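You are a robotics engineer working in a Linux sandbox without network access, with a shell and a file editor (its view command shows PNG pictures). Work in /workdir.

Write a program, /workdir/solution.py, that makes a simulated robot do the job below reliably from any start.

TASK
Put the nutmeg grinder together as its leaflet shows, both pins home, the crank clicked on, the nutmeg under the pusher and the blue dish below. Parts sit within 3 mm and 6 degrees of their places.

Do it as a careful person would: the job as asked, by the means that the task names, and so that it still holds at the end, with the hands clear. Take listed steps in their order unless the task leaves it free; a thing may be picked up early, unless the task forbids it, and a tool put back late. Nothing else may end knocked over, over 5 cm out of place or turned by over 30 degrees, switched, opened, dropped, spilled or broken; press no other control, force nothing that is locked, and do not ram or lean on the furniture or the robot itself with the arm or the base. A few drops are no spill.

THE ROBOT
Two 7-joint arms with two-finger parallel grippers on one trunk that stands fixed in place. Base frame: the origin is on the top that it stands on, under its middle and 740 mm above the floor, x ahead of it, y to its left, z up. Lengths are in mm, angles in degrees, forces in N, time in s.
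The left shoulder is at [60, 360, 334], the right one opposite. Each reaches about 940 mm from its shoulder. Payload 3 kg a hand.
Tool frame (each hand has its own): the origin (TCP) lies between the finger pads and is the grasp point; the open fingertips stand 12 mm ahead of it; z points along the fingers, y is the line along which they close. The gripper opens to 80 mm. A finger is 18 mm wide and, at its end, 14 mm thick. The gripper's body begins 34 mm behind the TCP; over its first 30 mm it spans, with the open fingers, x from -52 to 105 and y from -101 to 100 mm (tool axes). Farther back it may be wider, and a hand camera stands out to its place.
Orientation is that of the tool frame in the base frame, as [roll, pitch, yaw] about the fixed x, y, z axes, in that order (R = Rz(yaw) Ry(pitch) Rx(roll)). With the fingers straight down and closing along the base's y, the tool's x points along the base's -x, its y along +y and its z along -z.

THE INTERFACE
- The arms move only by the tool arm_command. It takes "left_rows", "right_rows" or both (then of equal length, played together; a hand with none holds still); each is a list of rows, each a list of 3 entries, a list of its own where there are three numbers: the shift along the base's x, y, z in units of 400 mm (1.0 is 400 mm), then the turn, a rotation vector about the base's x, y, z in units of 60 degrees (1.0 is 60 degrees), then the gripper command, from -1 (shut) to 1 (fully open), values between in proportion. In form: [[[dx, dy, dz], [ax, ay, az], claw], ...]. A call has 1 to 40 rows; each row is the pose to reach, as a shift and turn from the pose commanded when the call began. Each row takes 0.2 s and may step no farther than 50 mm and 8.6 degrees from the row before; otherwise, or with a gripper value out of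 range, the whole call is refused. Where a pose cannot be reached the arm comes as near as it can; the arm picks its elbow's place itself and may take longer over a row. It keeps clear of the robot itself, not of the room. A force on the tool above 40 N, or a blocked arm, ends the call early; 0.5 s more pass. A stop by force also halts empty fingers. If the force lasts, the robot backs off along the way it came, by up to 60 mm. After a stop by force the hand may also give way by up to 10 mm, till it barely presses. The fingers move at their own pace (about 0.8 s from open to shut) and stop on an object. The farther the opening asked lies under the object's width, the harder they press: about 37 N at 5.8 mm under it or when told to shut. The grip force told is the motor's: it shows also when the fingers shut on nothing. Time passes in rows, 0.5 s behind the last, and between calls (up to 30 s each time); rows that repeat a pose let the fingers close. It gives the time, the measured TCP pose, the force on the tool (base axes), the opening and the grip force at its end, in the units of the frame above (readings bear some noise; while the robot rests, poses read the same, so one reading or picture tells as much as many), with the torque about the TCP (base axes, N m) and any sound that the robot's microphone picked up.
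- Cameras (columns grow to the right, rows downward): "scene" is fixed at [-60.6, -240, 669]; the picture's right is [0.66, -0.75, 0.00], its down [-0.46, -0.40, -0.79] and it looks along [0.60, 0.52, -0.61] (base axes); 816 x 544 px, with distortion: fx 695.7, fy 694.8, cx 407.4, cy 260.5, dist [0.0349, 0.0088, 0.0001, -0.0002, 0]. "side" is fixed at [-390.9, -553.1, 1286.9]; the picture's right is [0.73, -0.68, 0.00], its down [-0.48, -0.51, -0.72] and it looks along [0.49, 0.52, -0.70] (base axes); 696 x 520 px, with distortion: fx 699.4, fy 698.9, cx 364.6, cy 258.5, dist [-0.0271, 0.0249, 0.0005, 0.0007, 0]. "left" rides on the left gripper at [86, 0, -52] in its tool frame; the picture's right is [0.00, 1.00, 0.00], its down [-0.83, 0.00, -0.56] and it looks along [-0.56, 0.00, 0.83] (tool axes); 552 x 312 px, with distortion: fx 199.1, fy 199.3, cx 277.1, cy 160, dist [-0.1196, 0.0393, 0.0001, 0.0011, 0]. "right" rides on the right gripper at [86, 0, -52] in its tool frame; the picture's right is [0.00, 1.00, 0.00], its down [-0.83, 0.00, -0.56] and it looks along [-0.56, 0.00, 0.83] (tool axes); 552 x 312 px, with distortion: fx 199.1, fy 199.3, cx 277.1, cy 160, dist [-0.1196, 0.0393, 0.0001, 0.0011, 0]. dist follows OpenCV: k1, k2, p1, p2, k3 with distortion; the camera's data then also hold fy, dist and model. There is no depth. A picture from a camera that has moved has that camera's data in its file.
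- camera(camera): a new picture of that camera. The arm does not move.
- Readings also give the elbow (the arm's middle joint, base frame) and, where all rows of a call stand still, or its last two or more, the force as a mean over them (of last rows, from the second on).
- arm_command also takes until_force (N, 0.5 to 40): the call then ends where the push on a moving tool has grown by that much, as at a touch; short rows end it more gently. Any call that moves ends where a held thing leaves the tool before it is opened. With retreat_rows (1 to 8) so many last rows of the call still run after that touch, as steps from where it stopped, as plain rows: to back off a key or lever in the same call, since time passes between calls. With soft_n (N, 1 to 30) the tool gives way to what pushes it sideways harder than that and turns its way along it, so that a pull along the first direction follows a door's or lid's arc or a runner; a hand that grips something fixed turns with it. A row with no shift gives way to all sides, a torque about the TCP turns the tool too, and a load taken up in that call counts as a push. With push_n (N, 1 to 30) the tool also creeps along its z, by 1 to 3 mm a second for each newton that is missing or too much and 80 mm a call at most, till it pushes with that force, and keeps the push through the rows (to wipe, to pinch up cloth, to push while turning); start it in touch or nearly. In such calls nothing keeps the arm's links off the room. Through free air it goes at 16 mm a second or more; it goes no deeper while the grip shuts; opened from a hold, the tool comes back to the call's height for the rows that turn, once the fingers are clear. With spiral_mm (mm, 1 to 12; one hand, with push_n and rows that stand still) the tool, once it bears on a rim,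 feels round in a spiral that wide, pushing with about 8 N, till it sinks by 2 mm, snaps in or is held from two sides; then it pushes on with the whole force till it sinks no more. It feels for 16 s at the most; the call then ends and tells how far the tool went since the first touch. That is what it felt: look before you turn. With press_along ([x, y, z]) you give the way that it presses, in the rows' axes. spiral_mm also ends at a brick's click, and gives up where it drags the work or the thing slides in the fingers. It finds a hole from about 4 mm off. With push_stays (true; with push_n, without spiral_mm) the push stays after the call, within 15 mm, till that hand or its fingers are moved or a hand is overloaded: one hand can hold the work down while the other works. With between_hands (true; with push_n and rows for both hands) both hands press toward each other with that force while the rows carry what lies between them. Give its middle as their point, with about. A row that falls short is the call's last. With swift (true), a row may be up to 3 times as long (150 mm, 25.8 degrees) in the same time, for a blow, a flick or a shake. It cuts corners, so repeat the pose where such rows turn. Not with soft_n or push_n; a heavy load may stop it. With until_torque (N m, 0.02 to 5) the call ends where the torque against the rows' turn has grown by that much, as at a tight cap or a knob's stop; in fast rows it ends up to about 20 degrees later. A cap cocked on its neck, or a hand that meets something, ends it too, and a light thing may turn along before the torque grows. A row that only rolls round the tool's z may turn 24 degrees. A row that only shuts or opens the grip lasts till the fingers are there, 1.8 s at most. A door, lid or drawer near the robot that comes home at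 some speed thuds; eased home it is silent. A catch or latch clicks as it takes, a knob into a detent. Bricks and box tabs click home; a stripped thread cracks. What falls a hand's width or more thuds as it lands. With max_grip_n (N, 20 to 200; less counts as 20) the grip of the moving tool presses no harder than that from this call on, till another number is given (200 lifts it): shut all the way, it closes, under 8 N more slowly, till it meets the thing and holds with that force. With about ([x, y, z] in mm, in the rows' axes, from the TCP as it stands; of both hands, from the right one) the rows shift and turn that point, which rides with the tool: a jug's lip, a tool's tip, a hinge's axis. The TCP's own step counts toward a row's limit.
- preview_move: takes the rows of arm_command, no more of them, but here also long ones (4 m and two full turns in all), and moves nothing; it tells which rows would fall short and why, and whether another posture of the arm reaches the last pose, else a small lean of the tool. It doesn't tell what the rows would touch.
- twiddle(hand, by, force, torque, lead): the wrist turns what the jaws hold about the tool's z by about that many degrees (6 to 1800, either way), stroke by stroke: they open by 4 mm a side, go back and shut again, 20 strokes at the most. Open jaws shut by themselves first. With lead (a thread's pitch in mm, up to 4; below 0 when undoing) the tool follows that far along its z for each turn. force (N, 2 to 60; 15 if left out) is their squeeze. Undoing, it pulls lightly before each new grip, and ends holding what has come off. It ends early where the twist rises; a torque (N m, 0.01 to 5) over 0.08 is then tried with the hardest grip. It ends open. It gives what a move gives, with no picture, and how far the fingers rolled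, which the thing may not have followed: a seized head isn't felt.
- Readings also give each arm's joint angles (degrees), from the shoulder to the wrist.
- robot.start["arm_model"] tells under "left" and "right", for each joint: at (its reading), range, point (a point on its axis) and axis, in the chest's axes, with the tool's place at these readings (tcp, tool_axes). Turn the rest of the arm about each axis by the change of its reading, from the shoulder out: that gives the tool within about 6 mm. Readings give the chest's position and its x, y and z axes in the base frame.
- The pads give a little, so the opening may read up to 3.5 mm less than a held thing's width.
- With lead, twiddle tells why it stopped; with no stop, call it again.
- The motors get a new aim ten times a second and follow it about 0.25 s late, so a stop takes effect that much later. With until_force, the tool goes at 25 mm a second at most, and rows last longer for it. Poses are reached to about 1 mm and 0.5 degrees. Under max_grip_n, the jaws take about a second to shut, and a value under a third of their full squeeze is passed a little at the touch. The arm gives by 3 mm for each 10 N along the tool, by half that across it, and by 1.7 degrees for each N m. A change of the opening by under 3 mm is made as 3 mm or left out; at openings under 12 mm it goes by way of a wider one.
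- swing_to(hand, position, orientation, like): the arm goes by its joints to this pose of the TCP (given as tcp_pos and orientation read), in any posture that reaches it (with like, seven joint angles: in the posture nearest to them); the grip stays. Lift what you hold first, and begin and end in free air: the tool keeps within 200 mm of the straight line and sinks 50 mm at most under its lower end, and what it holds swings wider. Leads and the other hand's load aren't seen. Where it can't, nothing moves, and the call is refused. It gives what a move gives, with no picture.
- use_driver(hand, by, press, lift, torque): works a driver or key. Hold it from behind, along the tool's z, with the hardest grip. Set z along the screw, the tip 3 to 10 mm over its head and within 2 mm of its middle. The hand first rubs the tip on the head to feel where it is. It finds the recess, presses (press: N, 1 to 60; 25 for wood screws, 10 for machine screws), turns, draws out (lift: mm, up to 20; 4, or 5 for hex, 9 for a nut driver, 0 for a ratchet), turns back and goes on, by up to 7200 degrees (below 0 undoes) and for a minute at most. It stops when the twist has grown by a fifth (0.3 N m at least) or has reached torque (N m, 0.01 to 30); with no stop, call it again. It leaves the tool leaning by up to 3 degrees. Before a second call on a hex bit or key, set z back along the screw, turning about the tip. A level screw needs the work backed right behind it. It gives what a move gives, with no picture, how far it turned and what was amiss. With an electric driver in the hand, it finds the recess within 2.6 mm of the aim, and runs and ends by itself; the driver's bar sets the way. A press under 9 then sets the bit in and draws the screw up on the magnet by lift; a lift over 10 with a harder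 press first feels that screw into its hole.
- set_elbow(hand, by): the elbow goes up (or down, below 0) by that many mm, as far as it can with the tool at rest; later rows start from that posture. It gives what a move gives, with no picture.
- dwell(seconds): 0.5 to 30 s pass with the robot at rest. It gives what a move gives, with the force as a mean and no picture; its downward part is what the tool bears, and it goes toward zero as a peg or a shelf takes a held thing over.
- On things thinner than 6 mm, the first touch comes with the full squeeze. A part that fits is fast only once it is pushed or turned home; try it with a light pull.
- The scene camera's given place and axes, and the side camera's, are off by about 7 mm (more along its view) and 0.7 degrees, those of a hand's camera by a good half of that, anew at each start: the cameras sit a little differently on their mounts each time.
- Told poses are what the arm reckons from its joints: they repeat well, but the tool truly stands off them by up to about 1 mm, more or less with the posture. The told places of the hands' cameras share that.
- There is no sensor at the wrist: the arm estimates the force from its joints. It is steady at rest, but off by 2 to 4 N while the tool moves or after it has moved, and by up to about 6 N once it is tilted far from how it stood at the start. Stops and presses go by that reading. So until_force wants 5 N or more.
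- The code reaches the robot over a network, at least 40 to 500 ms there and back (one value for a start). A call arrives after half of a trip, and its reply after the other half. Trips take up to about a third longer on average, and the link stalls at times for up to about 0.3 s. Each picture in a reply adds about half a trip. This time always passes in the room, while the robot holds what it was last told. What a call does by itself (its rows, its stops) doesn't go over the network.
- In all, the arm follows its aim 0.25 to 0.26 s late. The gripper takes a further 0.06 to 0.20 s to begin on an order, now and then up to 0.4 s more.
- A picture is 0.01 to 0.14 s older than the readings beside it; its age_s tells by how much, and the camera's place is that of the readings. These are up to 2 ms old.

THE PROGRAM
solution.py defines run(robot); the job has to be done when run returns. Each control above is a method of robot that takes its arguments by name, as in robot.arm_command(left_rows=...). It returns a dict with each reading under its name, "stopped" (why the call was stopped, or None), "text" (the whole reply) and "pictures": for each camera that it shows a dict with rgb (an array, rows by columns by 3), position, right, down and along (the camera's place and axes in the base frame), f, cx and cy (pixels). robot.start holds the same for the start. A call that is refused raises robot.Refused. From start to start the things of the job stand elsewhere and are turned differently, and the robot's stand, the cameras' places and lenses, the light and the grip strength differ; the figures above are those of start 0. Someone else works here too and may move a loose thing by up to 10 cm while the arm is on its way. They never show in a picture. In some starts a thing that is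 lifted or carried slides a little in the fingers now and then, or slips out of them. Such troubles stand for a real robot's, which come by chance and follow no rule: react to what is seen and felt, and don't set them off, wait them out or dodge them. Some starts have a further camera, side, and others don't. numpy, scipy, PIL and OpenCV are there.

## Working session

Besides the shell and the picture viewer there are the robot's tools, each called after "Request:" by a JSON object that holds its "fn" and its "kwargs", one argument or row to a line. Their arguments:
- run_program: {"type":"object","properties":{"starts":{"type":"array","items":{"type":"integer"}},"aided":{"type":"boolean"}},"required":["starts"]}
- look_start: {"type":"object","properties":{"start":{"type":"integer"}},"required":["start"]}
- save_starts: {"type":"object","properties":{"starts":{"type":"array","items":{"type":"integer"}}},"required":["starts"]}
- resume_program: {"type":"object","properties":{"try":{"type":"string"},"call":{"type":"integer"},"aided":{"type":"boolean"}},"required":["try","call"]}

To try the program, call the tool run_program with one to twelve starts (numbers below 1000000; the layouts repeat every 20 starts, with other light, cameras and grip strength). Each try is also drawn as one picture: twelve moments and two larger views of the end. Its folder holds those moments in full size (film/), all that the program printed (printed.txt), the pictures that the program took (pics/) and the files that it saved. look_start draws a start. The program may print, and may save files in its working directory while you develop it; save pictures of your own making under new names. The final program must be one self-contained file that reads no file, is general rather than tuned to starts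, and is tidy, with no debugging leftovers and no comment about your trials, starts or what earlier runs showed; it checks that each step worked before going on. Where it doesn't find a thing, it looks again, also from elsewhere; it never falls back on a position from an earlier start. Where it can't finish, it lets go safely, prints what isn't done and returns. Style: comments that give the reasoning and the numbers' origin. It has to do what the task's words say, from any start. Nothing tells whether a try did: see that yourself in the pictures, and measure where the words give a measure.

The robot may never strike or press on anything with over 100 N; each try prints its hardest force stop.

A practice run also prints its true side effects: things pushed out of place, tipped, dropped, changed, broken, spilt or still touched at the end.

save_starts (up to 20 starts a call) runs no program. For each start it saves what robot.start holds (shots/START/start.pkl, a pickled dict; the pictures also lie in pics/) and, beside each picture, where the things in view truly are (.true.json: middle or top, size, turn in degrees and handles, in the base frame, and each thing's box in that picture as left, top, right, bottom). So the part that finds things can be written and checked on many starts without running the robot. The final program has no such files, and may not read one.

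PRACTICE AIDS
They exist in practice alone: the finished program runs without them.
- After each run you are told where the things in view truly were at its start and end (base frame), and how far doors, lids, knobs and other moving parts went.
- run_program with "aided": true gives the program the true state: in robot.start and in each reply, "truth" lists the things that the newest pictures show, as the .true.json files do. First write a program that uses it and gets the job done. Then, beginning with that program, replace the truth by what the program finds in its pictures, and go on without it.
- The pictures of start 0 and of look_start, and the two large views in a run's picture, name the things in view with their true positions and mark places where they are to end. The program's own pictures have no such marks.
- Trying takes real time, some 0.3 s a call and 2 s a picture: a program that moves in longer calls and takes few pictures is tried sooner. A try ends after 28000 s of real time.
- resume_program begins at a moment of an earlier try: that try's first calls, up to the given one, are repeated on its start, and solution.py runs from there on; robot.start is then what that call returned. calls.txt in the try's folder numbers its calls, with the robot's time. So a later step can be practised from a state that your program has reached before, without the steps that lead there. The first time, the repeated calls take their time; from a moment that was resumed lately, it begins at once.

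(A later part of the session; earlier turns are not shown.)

Request:
{"fn": "run_program", "kwargs": {
  "starts": [10,12,13,14,15,16,17,18,19],
  "aided": true
}}

```text
start 10: the program ran to its end; ended at 28 s after 15 calls; force stops 0; side effects: none; picture: runs/025_start10/film.png
truly, at the start (base frame, mm): iron grinder base middle [446.0, 387.0, 20.0], turned -10.0 degrees; square column middle [312.0, 348.0, 40.0], turned -148.0 degrees; lock pin middle [412.0, 190.0, 19.0], turned 5.0 degrees; grinder housing middle [166.0, 239.0, 47.0], turned 161.0 degrees; lock pin middle [462.0, 195.0, 19.0], turned 5.0 degrees; grating drum middle [535.0, 216.0, 39.0], turned -155.0 degrees; feed chute middle [661.0, 178.0, 21.0], turned 41.0 degrees; round nutmeg middle [613.0, 416.0, 11.0], turned 113.0 degrees; wooden pusher middle [600.0, 321.0, 30.0], turned 149.0 degrees; blue catch dish middle [699.0, 388.0, 12.0], turned -42.0 degrees; red grinder crank middle [294.0, 205.0, 14.0], turned -73.0 degrees; grinder leaflet middle [438.0, 566.0, 133.0], turned 0.0 degrees; drum rest middle [476.0, 210.0, 11.0], turned 5.0 degrees
truly, at the end (base frame, mm): iron grinder base middle [446.0, 387.0, 20.0], turned -10.0 degrees; square column middle [312.0, 348.0, 40.0], turned -148.0 degrees; lock pin middle [412.0, 190.0, 19.0], turned 5.0 degrees; grinder housing middle [166.0, 239.0, 47.0], turned 161.0 degrees; lock pin middle [462.0, 195.0, 19.0], turned 5.0 degrees; grating drum middle [535.0, 216.0, 39.0], turned -155.0 degrees; feed chute middle [661.0, 178.0, 21.0], turned 41.0 degrees; round nutmeg middle [613.0, 416.0, 11.0], turned 113.0 degrees; wooden pusher middle [600.0, 321.0, 30.0], turned 149.0 degrees; blue catch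 dish middle [699.0, 388.0, 12.0], turned -42.0 degrees; red grinder crank middle [294.0, 205.0, 14.0], turned -73.0 degrees; grinder leaflet middle [438.0, 566.0, 133.0], turned 0.0 degrees; drum rest middle [476.0, 210.0, 11.0], turned 5.0 degrees

start 12: the program ran to its end; ended at 28 s after 16 calls; force stops 0; side effects: none; picture: runs/025_start12/film.png
truly, at the start (base frame, mm): iron grinder base middle [445.0, 381.0, 20.0], turned -1.0 degrees; square column middle [573.0, 344.0, 40.0], turned 108.0 degrees; lock pin middle [418.0, 217.0, 19.0], turned 0.0 degrees; grinder housing middle [217.0, 466.0, 47.0], turned 111.0 degrees; lock pin middle [468.0, 217.0, 19.0], turned 0.0 degrees; grating drum middle [543.0, 232.0, 39.0], turned -160.0 degrees; feed chute middle [591.0, 408.0, 21.0], turned 160.0 degrees; round nutmeg middle [579.0, 146.0, 11.0], turned 105.0 degrees; wooden pusher middle [680.0, 349.0, 30.0], turned 17.0 degrees; blue catch dish middle [673.0, 196.0, 12.0], turned 54.0 degrees; red grinder crank middle [267.0, 264.0, 14.0], turned -125.0 degrees; grinder leaflet middle [410.0, 627.0, 133.0], turned -1.0 degrees; drum rest middle [483.0, 232.0, 11.0], turned 0.0 degrees
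truly, at the end (base frame, mm): iron grinder base middle [445.0, 381.0, 20.0], turned -1.0 degrees; square column middle [573.0, 344.0, 40.0], turned 108.0 degrees; lock pin middle [418.0, 217.0, 19.0], turned 0.0 degrees; grinder housing middle [217.0, 466.0, 47.0], turned 111.0 degrees; lock pin middle [468.0, 217.0, 19.0], turned 0.0 degrees; grating drum middle [543.0, 232.0, 39.0], turned -160.0 degrees; feed chute middle [591.0, 408.0, 21.0], turned 160.0 degrees; round nutmeg middle [579.0, 146.0, 11.0], turned 105.0 degrees; wooden pusher middle [680.0, 349.0, 30.0], turned 17.0 degrees; blue catch dish middle [673.0, 196.0, 12.0], turned 54.0 degrees; red grinder crank middle [267.0, 264.0, 14.0], turned -125.0 degrees; grinder leaflet middle [410.0, 627.0, 133.0], turned -1.0 degrees; drum rest middle [483.0, 232.0, 11.0], turned 0.0 degrees

start 13: the program ran to its end; ended at 28 s after 16 calls; force stops 0; side effects: none; picture: runs/025_start13/film.png
truly, at the start (base frame, mm): iron grinder base middle [368.0, 352.0, 20.0], turned -175.0 degrees; square column middle [213.0, 293.0, 40.0], turned -115.0 degrees; lock pin middle [455.0, 176.0, 19.0], turned 0.0 degrees; grinder housing middle [220.0, 414.0, 47.0], turned -70.0 degrees; lock pin middle [505.0, 176.0, 19.0], turned 0.0 degrees; grating drum middle [579.0, 191.0, 39.0], turned -159.0 degrees; feed chute middle [515.0, 426.0, 21.0], turned -99.0 degrees; round nutmeg middle [295.0, 242.0, 11.0], turned -39.0 degrees; wooden pusher middle [575.0, 328.0, 30.0], turned 77.0 degrees; blue catch dish middle [629.0, 414.0, 12.0], turned 113.0 degrees; red grinder crank middle [226.0, 173.0, 14.0], turned -96.0 degrees; grinder leaflet middle [441.0, 576.0, 133.0],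 turned 2.0 degrees; drum rest middle [519.0, 191.0, 11.0], turned 0.0 degrees
truly, at the end (base frame, mm): iron grinder base middle [368.0, 352.0, 20.0], turned -175.0 degrees; square column middle [213.0, 293.0, 40.0], turned -115.0 degrees; lock pin middle [455.0, 176.0, 19.0], turned 0.0 degrees; grinder housing middle [220.0, 414.0, 47.0], turned -70.0 degrees; lock pin middle [505.0, 176.0, 19.0], turned 0.0 degrees; grating drum middle [579.0, 191.0, 39.0], turned -159.0 degrees; feed chute middle [515.0, 426.0, 21.0], turned -99.0 degrees; round nutmeg middle [295.0, 242.0, 11.0], turned -39.0 degrees; wooden pusher middle [575.0, 328.0, 30.0], turned 77.0 degrees; blue catch dish middle [629.0, 414.0, 12.0], turned 113.0 degrees; red grinder crank middle [226.0, 173.0, 14.0], turned -96.0 degrees; grinder leaflet middle [441.0, 576.0, 133.0], turned 2.0 degrees; drum rest middle [519.0, 191.0, 11.0], turned 0.0 degrees

start 14: the program ran to its end; ended at 27 s after 15 calls; force stops 0; side effects: none; picture: runs/025_start14/film.png
truly, at the start (base frame, mm): iron grinder base middle [474.0, 355.0, 20.0], turned -151.0 degrees; square column middle [274.0, 372.0, 40.0], turned 135.0 degrees; lock pin middle [392.0, 155.0, 19.0], turned 5.0 degrees; grinder housing middle [253.0, 284.0, 47.0], turned 18.0 degrees; lock pin middle [442.0, 159.0, 19.0], turned 5.0 degrees; grating drum middle [515.0, 179.0, 39.0], turned -155.0 degrees; feed chute middle [662.0, 282.0, 21.0], turned 63.0 degrees; round nutmeg middle [306.0, 436.0, 11.0], turned -65.0 degrees; wooden pusher middle [645.0, 421.0, 30.0], turned 22.0 degrees; blue catch dish middle [665.0, 135.0, 12.0], turned -90.0 degrees; red grinder crank middle [214.0, 155.0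, 14.0], turned -65.0 degrees; grinder leaflet middle [457.0, 581.0, 133.0], turned -1.0 degrees; drum rest middle [456.0, 175.0, 11.0], turned 5.0 degrees
truly, at the end (base frame, mm): iron grinder base middle [474.0, 355.0, 20.0], turned -151.0 degrees; square column middle [274.0, 372.0, 40.0], turned 135.0 degrees; lock pin middle [392.0, 155.0, 19.0], turned 5.0 degrees; grinder housing middle [253.0, 284.0, 47.0], turned 18.0 degrees; lock pin middle [442.0, 159.0, 19.0], turned 5.0 degrees; grating drum middle [515.0, 179.0, 39.0], turned -155.0 degrees; feed chute middle [662.0, 282.0, 21.0], turned 63.0 degrees; round nutmeg middle [306.0, 436.0, 11.0], turned -65.0 degrees; wooden pusher middle [645.0, 421.0, 30.0], turned 22.0 degrees; blue catch dish middle [665.0, 135.0, 12.0], turned -90.0 degrees; red grinder crank middle [214.0, 155.0, 14.0], turned -65.0 degrees; grinder leaflet middle [457.0, 581.0, 133.0], turned -1.0 degrees; drum rest middle [456.0, 175.0, 11.0], turned 5.0 degrees

start 15: the program ran to its end; ended at 26 s after 15 calls; force stops 0; side effects: none; picture: runs/025_start15/film.png
truly, at the start (base frame, mm): iron grinder base middle [445.0, 350.0, 20.0], turned 2.0 degrees; square column middle [283.0, 420.0, 40.0], turned 34.0 degrees; lock pin middle [383.0, 159.0, 19.0], turned -2.0 degrees; grinder housing middle [216.0, 315.0, 47.0], turned -163.0 degrees; lock pin middle [433.0, 157.0, 19.0], turned -2.0 degrees; grating drum middle [509.0, 170.0, 39.0], turned -161.0 degrees; feed chute middle [300.0, 278.0, 21.0], turned -89.0 degrees; round nutmeg middle [423.0, 262.0, 11.0], turned 125.0 degrees; wooden pusher middle [572.0, 286.0, 30.0], turned 68.0 degrees; blue catch dish middle [609.0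, 390.0, 12.0], turned 75.0 degrees; red grinder crank middle [229.0, 221.0, 14.0], turned -97.0 degrees; grinder leaflet middle [440.0, 583.0, 133.0], turned 0.0 degrees; drum rest middle [449.0, 171.0, 11.0], turned -2.0 degrees
truly, at the end (base frame, mm): iron grinder base middle [445.0, 350.0, 20.0], turned 2.0 degrees; square column middle [283.0, 420.0, 40.0], turned 34.0 degrees; lock pin middle [383.0, 159.0, 19.0], turned -2.0 degrees; grinder housing middle [216.0, 315.0, 47.0], turned -163.0 degrees; lock pin middle [433.0, 157.0, 19.0], turned -2.0 degrees; grating drum middle [509.0, 170.0, 39.0], turned -161.0 degrees; feed chute middle [300.0, 278.0, 21.0], turned -89.0 degrees; round nutmeg middle [423.0, 262.0, 11.0], turned 125.0 degrees; wooden pusher middle [572.0, 286.0, 30.0], turned 68.0 degrees; blue catch dish middle [609.0, 390.0, 12.0], turned 75.0 degrees; red grinder crank middle [229.0, 221.0, 14.0], turned -97.0 degrees; grinder leaflet middle [440.0, 583.0, 133.0], turned 0.0 degrees; drum rest middle [449.0, 171.0, 11.0], turned -2.0 degrees

start 16: the program ran to its end; ended at 32 s after 15 calls; force stops 0; side effects: none; picture: runs/025_start16/film.png
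truly, at the start (base frame, mm): iron grinder base middle [393.0, 338.0, 20.0], turned 158.0 degrees; square column middle [198.0, 105.0, 40.0], turned 153.0 degrees; lock pin middle [362.0, 136.0, 19.0], turned 1.0 degrees; grinder housing middle [232.0, 324.0, 47.0], turned -10.0 degrees; lock pin middle [412.0, 136.0, 19.0], turned 1.0 degrees; grating drum middle [487.0, 152.0, 39.0], turned -159.0 degrees; feed chute middle [626.0, 443.0, 21.0], turned -45.0 degrees; round nutmeg middle [208.0, 186.0, 11.0], turned -93.0 degrees; wooden pusher middle [653.0, 284.0, 30.0], turned -4.0 degrees; blue catch dish middle [551.0, 316.0, 12.0], turned -14.0 degrees; red grinder crank middle [259.0, 175.0, 14.0], turned -90.0 degrees; grinder leaflet middle [400.0, 584.0, 133.0], turned 0.0 degrees; drum rest middle [427.0, 151.0, 11.0], turned 1.0 degrees
truly, at the end (base frame, mm): iron grinder base middle [393.0, 338.0, 20.0], turned 158.0 degrees; square column middle [198.0, 105.0, 40.0], turned 153.0 degrees; lock pin middle [362.0, 136.0, 19.0], turned 1.0 degrees; grinder housing middle [232.0, 324.0, 47.0], turned -10.0 degrees; lock pin middle [412.0, 136.0, 19.0], turned 1.0 degrees; grating drum middle [487.0, 152.0, 39.0], turned -159.0 degrees; feed chute middle [626.0, 443.0, 21.0], turned -45.0 degrees; round nutmeg middle [208.0, 186.0, 11.0], turned -93.0 degrees; wooden pusher middle [653.0, 284.0, 30.0], turned -4.0 degrees; blue catch dish middle [551.0, 316.0, 12.0], turned -14.0 degrees; red grinder crank middle [259.0, 175.0, 14.0], turned -90.0 degrees; grinder leaflet middle [400.0, 584.0, 133.0], turned 0.0 degrees; drum rest middle [427.0, 151.0, 11.0], turned 1.0 degrees

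start 17: the program ran to its end; ended at 27 s after 15 calls; force stops 0; side effects: none; picture: runs/025_start17/film.png
truly, at the start (base frame, mm): iron grinder base middle [435.0, 277.0, 20.0], turned -177.0 degrees; square column middle [181.0, 174.0, 40.0], turned -84.0 degrees; lock pin middle [432.0, 116.0, 19.0], turned 0.0 degrees; grinder housing middle [261.0, 324.0, 47.0], turned 165.0 degrees; lock pin middle [482.0, 116.0, 19.0], turned 0.0 degrees; grating drum middle [557.0, 131.0, 39.0], turned -160.0 degrees; feed chute middle [583.0, 226.0, 21.0], turned 178.0 degrees; round nutmeg middle [586.0, 299.0, 11.0], turned 39.0 degrees; wooden pusher middle [634.0, 359.0, 30.0], turned 47.0 degrees; blue catch dish middle [710.0, 179.0, 12.0], turned 138.0 degrees; red grinder crank middle [250.0, 177.0, 14.0], turned -80.0 degrees; grinder leaflet middle [379.0, 529.0, 133.0], turned 1.0 degrees; drum rest middle [497.0, 131.0, 11.0], turned 0.0 degrees
truly, at the end (base frame, mm): iron grinder base middle [435.0, 277.0, 20.0], turned -177.0 degrees; square column middle [181.0, 174.0, 40.0], turned -84.0 degrees; lock pin middle [432.0, 116.0, 19.0], turned 0.0 degrees; grinder housing middle [261.0, 324.0, 47.0], turned 165.0 degrees; lock pin middle [482.0, 116.0, 19.0], turned 0.0 degrees; grating drum middle [557.0, 131.0, 39.0], turned -160.0 degrees; feed chute middle [583.0, 226.0, 21.0], turned 178.0 degrees; round nutmeg middle [586.0, 299.0, 11.0], turned 39.0 degrees; wooden pusher middle [634.0, 359.0, 30.0], turned 47.0 degrees; blue catch dish middle [710.0, 179.0, 12.0], turned 138.0 degrees; red grinder crank middle [250.0, 177.0, 14.0], turned -80.0 degrees; grinder leaflet middle [379.0, 529.0, 133.0], turned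 1.0 degrees; drum rest middle [497.0, 131.0, 11.0], turned 0.0 degrees

start 18: the program ran to its end; ended at 32 s after 16 calls; force stops 0; side effects: none; picture: runs/025_start18/film.png
truly, at the start (base frame, mm): iron grinder base middle [346.0, 347.0, 20.0], turned 81.0 degrees; square column middle [215.0, 260.0, 40.0], turned 153.0 degrees; lock pin middle [407.0, 148.0, 19.0], turned -2.0 degrees; grinder housing middle [159.0, 521.0, 47.0], turned -39.0 degrees; lock pin middle [457.0, 146.0, 19.0], turned -2.0 degrees; grating drum middle [532.0, 158.0, 39.0], turned -162.0 degrees; feed chute middle [517.0, 374.0, 21.0], turned 159.0 degrees; round nutmeg middle [540.0, 319.0, 11.0], turned -42.0 degrees; wooden pusher middle [458.0, 330.0, 30.0], turned -71.0 degrees; blue catch dish middle [619.0, 404.0, 12.0], turned 125.0 degrees; red grinder crank middle [301.0, 149.0, 14.0], turned -84.0 degrees; grinder leaflet middle [438.0, 581.0, 133.0], turned 0.0 degrees; drum rest middle [472.0, 160.0, 11.0], turned -2.0 degrees
truly, at the end (base frame, mm): iron grinder base middle [346.0, 347.0, 20.0], turned 81.0 degrees; square column middle [215.0, 260.0, 40.0], turned 153.0 degrees; lock pin middle [407.0, 148.0, 19.0], turned -2.0 degrees; grinder housing middle [159.0, 521.0, 47.0], turned -39.0 degrees; lock pin middle [457.0, 146.0, 19.0], turned -2.0 degrees; grating drum middle [532.0, 158.0, 39.0], turned -162.0 degrees; feed chute middle [517.0, 374.0, 21.0], turned 159.0 degrees; round nutmeg middle [540.0, 319.0, 11.0], turned -42.0 degrees; wooden pusher middle [458.0, 330.0, 30.0], turned -71.0 degrees; blue catch dish middle [619.0, 404.0, 12.0], turned 125.0 degrees; red grinder crank middle [301.0, 149.0,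 14.0], turned -84.0 degrees; grinder leaflet middle [438.0, 581.0, 133.0], turned 0.0 degrees; drum rest middle [472.0, 160.0, 11.0], turned -2.0 degrees

start 19: the program ran to its end; ended at 26 s after 15 calls; force stops 0; side effects: none; picture: runs/025_start19/film.png
truly, at the start (base frame, mm): iron grinder base middle [466.0, 372.0, 20.0], turned 171.0 degrees; square column middle [197.0, 212.0, 40.0], turned -105.0 degrees; lock pin middle [367.0, 199.0, 19.0], turned 2.0 degrees; grinder housing middle [193.0, 450.0, 47.0], turned -167.0 degrees; lock pin middle [417.0, 200.0, 19.0], turned 2.0 degrees; grating drum middle [491.0, 217.0, 39.0], turned -158.0 degrees; feed chute middle [626.0, 477.0, 21.0], turned 170.0 degrees; round nutmeg middle [675.0, 282.0, 11.0], turned -93.0 degrees; wooden pusher middle [601.0, 298.0, 30.0], turned 59.0 degrees; blue catch dish middle [624.0, 389.0, 12.0], turned 85.0 degrees; red grinder crank middle [261.0, 226.0, 14.0], turned -92.0 degrees; grinder leaflet middle [455.0, 611.0, 133.0], turned 0.0 degrees; drum rest middle [431.0, 215.0, 11.0], turned 2.0 degrees
truly, at the end (base frame, mm): iron grinder base middle [466.0, 372.0, 20.0], turned 171.0 degrees; square column middle [197.0, 212.0, 40.0], turned -105.0 degrees; lock pin middle [367.0, 199.0, 19.0], turned 2.0 degrees; grinder housing middle [193.0, 450.0, 47.0], turned -167.0 degrees; lock pin middle [417.0, 200.0, 19.0], turned 2.0 degrees; grating drum middle [491.0, 217.0, 39.0], turned -158.0 degrees; feed chute middle [626.0, 477.0, 21.0], turned 170.0 degrees; round nutmeg middle [675.0, 282.0, 11.0], turned -93.0 degrees; wooden pusher middle [601.0, 298.0, 30.0], turned 59.0 degrees; blue catch dish middle [624.0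, 389.0, 12.0], turned 85.0 degrees; red grinder crank middle [261.0, 226.0, 14.0], turned -92.0 degrees; drum rest middle [431.0, 215.0, 11.0], turned 2.0 degrees; grinder leaflet middle [455.0, 611.0, 133.0], turned 0.0 degrees
```

```bash
cd /workdir; ls; ls src dev; wc -l src/*.py dev/*.py
```

```text
dev
pics
runs
shots
solution.py
src
start0
dev:
aid.py
build.py
core.py
dimfit.py
exp1.py
exp2.py
exp3.py
exp4.py
expjob.py
fit15.pkl
geom.py
lg.py
lib0.py
mkstate.py
models0.py
rect.py
sheet.py
show.py
show2.py
state.py
sv.py
t1.py
t2.py
t3.py

src:
a_geom.py
b_parts.py
c_kin.py
d_space.py
e_vision.py
g_arm.py
    95 src/a_geom.py
   145 src/b_parts.py
    78 src/c_kin.py
    71 src/d_space.py
   187 src/e_vision.py
   190 src/g_arm.py
    21 dev/aid.py
     7 dev/build.py
   766 dev/core.py
    55 dev/dimfit.py
    16 dev/exp1.py
    11 dev/exp2.py
    29 dev/exp3.py
    15 dev/exp4.py
    59 dev/expjob.py
   106 dev/geom.py
    22 dev/lg.py
    39 dev/lib0.py
    15 dev/mkstate.py
    49 dev/models0.py
    12 dev/rect.py
    12 dev/sheet.py
     9 dev/show.py
    15 dev/show2.py
     5 dev/state.py
    11 dev/sv.py
     7 dev/t1.py
     9 dev/t2.py
    11 dev/t3.py
  2067 total
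```

```bash
cd /workdir; cat src/a_geom.py src/b_parts.py
```

```text
"""Assembles the nutmeg grinder as its leaflet shows."""
import numpy as np
import cv2
from scipy.spatial.transform import Rotation

# ---------------------------------------------------------------------------
# Poses: 4x4 matrices, in mm and degrees
# ---------------------------------------------------------------------------


def unit(v):
    v = np.asarray(v, float)
    return v / (np.linalg.norm(v, axis=-1, keepdims=True) + 1e-12)


def pose(p=(0, 0, 0), R=None):
    T = np.eye(4)
    T[:3, 3] = p
    if R is not None:
        T[:3, :3] = R
    return T


def twist(v):
    """The pose of a shift (first three numbers) and a rotation vector (last three)."""
    return pose(v[:3], Rotation.from_rotvec(np.array(v[3:], float), degrees=True).as_matrix())


def untwist(T):
    return np.r_[T[:3, 3], Rotation.from_matrix(T[:3, :3]).as_rotvec(degrees=True)]


def turn(axis, angle):
    """Turns about the x, y or z axis (0, 1, 2); an array of angles gives a stack of poses."""
    a = np.radians(angle)
    T = np.zeros(np.shape(a) + (4, 4)) + np.eye(4)
    i, j = (axis + 1) % 3, (axis + 2) % 3
    T[..., i, i] = T[..., j, j] = np.cos(a)
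    T[..., j, i], T[..., i, j] = np.sin(a), -np.sin(a)
    return T


def RX(a):
    return turn(0, a)


def RY(a):
    return turn(1, a)


def RZ(a):
    return turn(2, a)


def TR(x, y, z):
    return pose((x, y, z))


def inv(T):
    return pose(-T[:3, :3].T @ T[:3, 3], T[:3, :3].T)


def apply(T, P):
    return np.asarray(P) @ T[:3, :3].T + T[:3, 3]


def shifted(T, v):
    return pose(v) @ T


def yaw_of(T):
    return np.degrees(np.arctan2(T[1, 0], T[0, 0]))


def wrap(a, period=360):
    return (a + period / 2) % period - period / 2


def gap(A, B):
    """How far apart two poses are, in mm and in degrees."""
    d = untwist(inv(A) @ B)
    return np.linalg.norm(d[:3]), np.linalg.norm(d[3:])


def line(A, B, step=20.0, angle=5.0):
    """Poses on the straight way from A (left out) to B."""
    mm, deg = gap(A, B)
    n = max(1, int(np.ceil(max(mm / step, deg / angle))))
    spin = untwist(inv(A) @ B) * [0, 0, 0, 1, 1, 1]
    return [shifted(A @ twist(spin * k / n), (B[:3, 3] - A[:3, 3]) * k / n) for k in range(1, n + 1)]


EYE4 = np.eye(4)
UP = np.array([0, 0, 1.0])
DOWN = RY(180)      # the tool with its fingers down, closing along y, the camera on the -x side


# ---------------------------------------------------------------------------
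# The parts. Sizes were measured in close-up pictures; they are those of the edges as a camera sees
# them, which bevels draw in by some tenths of a mm.
# ---------------------------------------------------------------------------


class Shape:
    """A thing's surface (what it hides), its edges (what is seen of it) and its bulk (what may be hit)."""

    def __init__(self):
        self.tri = np.zeros((0, 3, 3))
        self.edges = np.zeros((0, 13))      # point, direction, the two faces' normals, whether it is sharp
        self.solids = []                    # pose, half sizes, whether it is round about its z

    def loft(self, rings, T=EYE4):
        """Joins rings of points by faces. The rings run up the outside and down the inside."""
        G = np.array([apply(T, ring) for ring in rings])
        H = np.roll(G, -1, 1)
        N = unit(np.cross(H[1:] - G[:-1], G[1:] - H[:-1]))
        tri = np.concatenate([np.stack([G[:-1], H[:-1], H[1:]], 2), np.stack([G[:-1], H[1:], G[1:]], 2)])
        tri = tri.reshape(-1, 3, 3)
        area = np.linalg.norm(np.cross(tri[:, 1] - tri[:, 0], tri[:, 2] - tri[:, 0]), axis=1)
        self.tri = np.vstack([self.tri, tri[area > 1e-6]])
        for i in range(len(G) - 1):
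            for j in range(G.shape[1]):
                self.edge(G[i, j], G[i + 1, j], N[i, j], N[i, j - 1])
                if i:
                    self.edge(G[i, j], H[i, j], N[i - 1, j], N[i, j])
        return self

    def edge(self, a, b, n1, n2, sharp=False):
        length = np.linalg.norm(b - a)
        if length > 0.3:
            n = max(1, int(round(length / 2.5)))
            points = a + (np.arange(n)[:, None] + 0.5) / n * (b - a)
            rest = np.r_[(b - a) / length, n1, n2, sharp or n1 @ n2 < 0.8]
            self.edges = np.vstack([self.edges, np.c_[points, np.tile(rest, (n, 1))]])

    def turned(self, profile, T=EYE4, sides=32):
        a = np.arange(sides) * 2 * np.pi / sides
        return self.loft([np.c_[r * np.cos(a), r * np.sin(a), z + 0 * a] for r, z in profile], T)

    def square(self, profile, T=EYE4):
        return self.loft([[[r, r, z], [-r, r, z], [-r, -r, z], [r, -r, z]] for r, z in profile], T)

    def block(self, low, high):
        middle, half = (np.array(high) + low) / 2, (np.array(high) - low) / 2
        return self.square([(0, -1), (1, -1), (1, 1), (0, 1)], pose(middle, np.diag(half)))

    def plate(self, x, y, z, corner):
        a = np.radians(np.arange(24) % 6 * 18 + np.arange(24) // 6 * 90)
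        mid = np.radians(45 + np.arange(24) // 6 * 90)
        rim = np.c_[np.sign(np.cos(mid)) * (x - corner) + corner * np.cos(a),
                    np.sign(np.sin(mid)) * (y - corner) + corner * np.sin(a)]
        return self.loft([np.c_[rim * k, h + 0 * a] for k, h in ((0, 0), (1, 0), (1, z), (0, z))])

    def ball(self, r, T):
        return self.turned([(r * np.sin(a), -r * np.cos(a)) for a in np.linspace(0, np.pi, 11)], T, 20)

    def hole(self, r, T):
        """The rim of a hole in a flat face."""
        sides = max(12, int(r * 2.4))
        a = np.arange(sides + 1) * 2 * np.pi / sides
        P = apply(T, np.c_[np.cos(a), np.sin(a), 0 * a] * r / np.cos(np.pi / sides))
        for i in range(sides):
            self.edge(P[i], P[i + 1], T[:3, 2], T[:3, 2], True)
        return self

    def cross_holes(self, x, half, z):
        return self.hole(3.35, TR(x, half, z) @ RX(-90)).hole(3.35, TR(x, -half, z) @ RX(90))

    def bulk(self, half, T, is_round=False):
        self.solids.append((T, np.array(half, float), is_round))
        return self


SOCKET_X, RECESS_X = -34.0, 32.0        # along the base, from its middle
AXLE_Z = 52.8                           # the drum's axis over the housing's foot


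def make_shapes():
    """Standing parts have their origin under their middle; pin, drum and crank have their axis along z."""
    s = {name: Shape() for name in ("base", "column", "housing", "pin", "drum", "crank", "chute", "nutmeg",
                                    "pusher", "dish", "rest", "leaflet")}
    (s["base"].plate(74.8, 51.7, 15.4, 10)
     .square([(21.85, 14), (21.85, 38.4), (15.6, 38.4), (15.6, 14)], TR(SOCKET_X, 0, 0))
     .cross_holes(SOCKET_X, 21.85, 28.8).hole(23.6, TR(RECESS_X, 0, 15.5))
     .bulk((75, 52, 8), TR(0, 0, 8)).bulk((22, 22, 12), TR(SOCKET_X, 0, 27)))
    (s["column"].square([(0, 0), (14.8, 0), (14.8, 79), (0, 79)])
     .cross_holes(0, 14.8, 12.7).cross_holes(0, 14.8, 66.8).bulk((15, 15, 40), TR(0, 0, 40)))
    axle = TR(0, 0, AXLE_Z) @ RY(90)
    (s["housing"].square([(0, 0), (21.9, 0), (21.9, 26), (0, 26)]).cross_holes(0, 21.9, 10.5)
     .square([(22.6, 68), (22.6, 92.4), (18.6, 92.4), (18.6, 81), (0, 81)])
     .turned([(0, -28.8), (28.1, -28.8), (28.1, 24.8), (23.5, 24.8), (23.5, -25), (0, -25)], axle, 48)
     .hole(8.2, axle @ TR(0, 0, -28.8) @ RY(180))
     .bulk((22.6, 22.6, 46.5), TR(0, 0, 46.5)).bulk((28.2, 28.2, 27), axle @ TR(0, 0, -2), True))
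    # The pin's origin lies in its head's inner face.
    (s["pin"].square([(0, -21.5), (8.95, -21.5), (8.95, -0.5), (0, -0.5)])
     .turned([(3, -0.5), (3, 46), (1.8, 49), (0, 49)], sides=16)
     .bulk((9, 9, 11), TR(0, 0, -11)).bulk((3, 3, 24.5), TR(0, 0, 24.5), True))
    # The drum's origin lies in its rim's outer face.
    (s["drum"].turned([(0, 60), (20.1, 60), (20.1, 0), (25.25, 0), (25.25, 5.7), (22.7, 5.7), (22.7, 64.4),
                       (0, 64.4)], sides=48).turned([(7.5, 64.4), (7.5, 86.2), (6.2, 87.7), (0, 87.7)], sides=20)
     .bulk((25.4, 25.4, 3), TR(0, 0, 3), True).bulk((23, 23, 32.5), TR(0, 0, 32.5), True)
     .bulk((7.5, 7.5, 12), TR(0, 0, 76), True))
    # The crank's origin lies in its hub's closed end; its arm runs along x.
    (s["crank"].turned([(0, 0), (14, 0), (14, 22), (8.1, 22), (8.1, 5), (0, 5)])
     .block((10, -7.6, 0), (62.8, 7.6, 4.6)).ball(13.8, TR(55.5, 0, -14))
     .bulk((14, 14, 11), TR(0, 0, 11), True).bulk((27, 8, 2.5), TR(36, 0, 2.5))
     .bulk((14, 14, 13), TR(56, 0, -13), True))
    (s["chute"].square([(14.5, 0), (17.9, 0), (17.9, 41.3), (14.5, 41.3), (14.5, 0)])
     .bulk((18, 18, 21), TR(0, 0, 21)))
    s["nutmeg"].ball(10.9, TR(0, 0, 11)).bulk((11, 11, 11), TR(0, 0, 11), True)
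    (s["pusher"].square([(0, 0), (13.75, 0), (13.75, 36.3), (0, 36.3)])
     .turned([(7.7, 36), (7.7, 41), (11.45, 44.2), (11.45, 55.7), (7, 59.9), (0, 59.9)], sides=24)
     .bulk((14, 14, 19), TR(0, 0, 19)).bulk((12, 12, 12), TR(0, 0, 48), True))
    (s["dish"].turned([(0, 0), (20.7, 0), (28.1, 23.4), (26.1, 23.4), (18.7, 2), (0, 2)], sides=48)
     .bulk((28, 28, 12), TR(0, 0, 12), True))
    # The rest is a board with a hole to hang it by, two forks for the pins and two rails for the drum.
    (s["rest"].plate(124.8, 54.8, 9.6, 10).hole(6, TR(-100, 28, 9.7)).bulk((125, 55, 5), TR(0, 0, 5))
     .bulk((35, 6, 10.5), TR(-40, 5, 10.5)).bulk((25, 18, 10.5), TR(68, 0, 10.5)))
    # The leaflet's origin is the middle of its foot edge. It leans back by 30 degrees, and the wall
    # stands behind its prop.
    (s["leaflet"].block((-210, 0, 0), (210, 2, 306))
     .bulk((212, 60, 155), RX(-30) @ TR(0, 60, 153)).bulk((900, 100, 900), TR(0, 295, 0)))
    s["leaflet"].tri = apply(RX(-30), s["leaflet"].tri)
    s["leaflet"].edges = np.c_[(s["leaflet"].edges[:, :12].reshape(-1, 4, 3) @ RX(-30)[:3, :3].T).reshape(-1, 12),
                               s["leaflet"].edges[:, 12]]
    s["pin1"] = s["pin2"] = s["pin"]
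    return s


SHAPES = make_shapes()


def finger_shape(width):
    """What the fingers may hide in their hand's picture, in the tool frame, drawn a little too large."""
    shape = Shape()
    for side in (1, -1):
        shape.loft([[[x, side * (width / 2 + y), z] for x, y in ((h, b), (-h, b), (-h, a), (h, a))][::side]
                    for h, a, b, z in ((0, 12, 12, -45), (14, 1, 30, -45), (11.5, -1, 17, -10), (11, -1, 15, 14),
                                       (0, 7, 7, 14))])
    return shape
```

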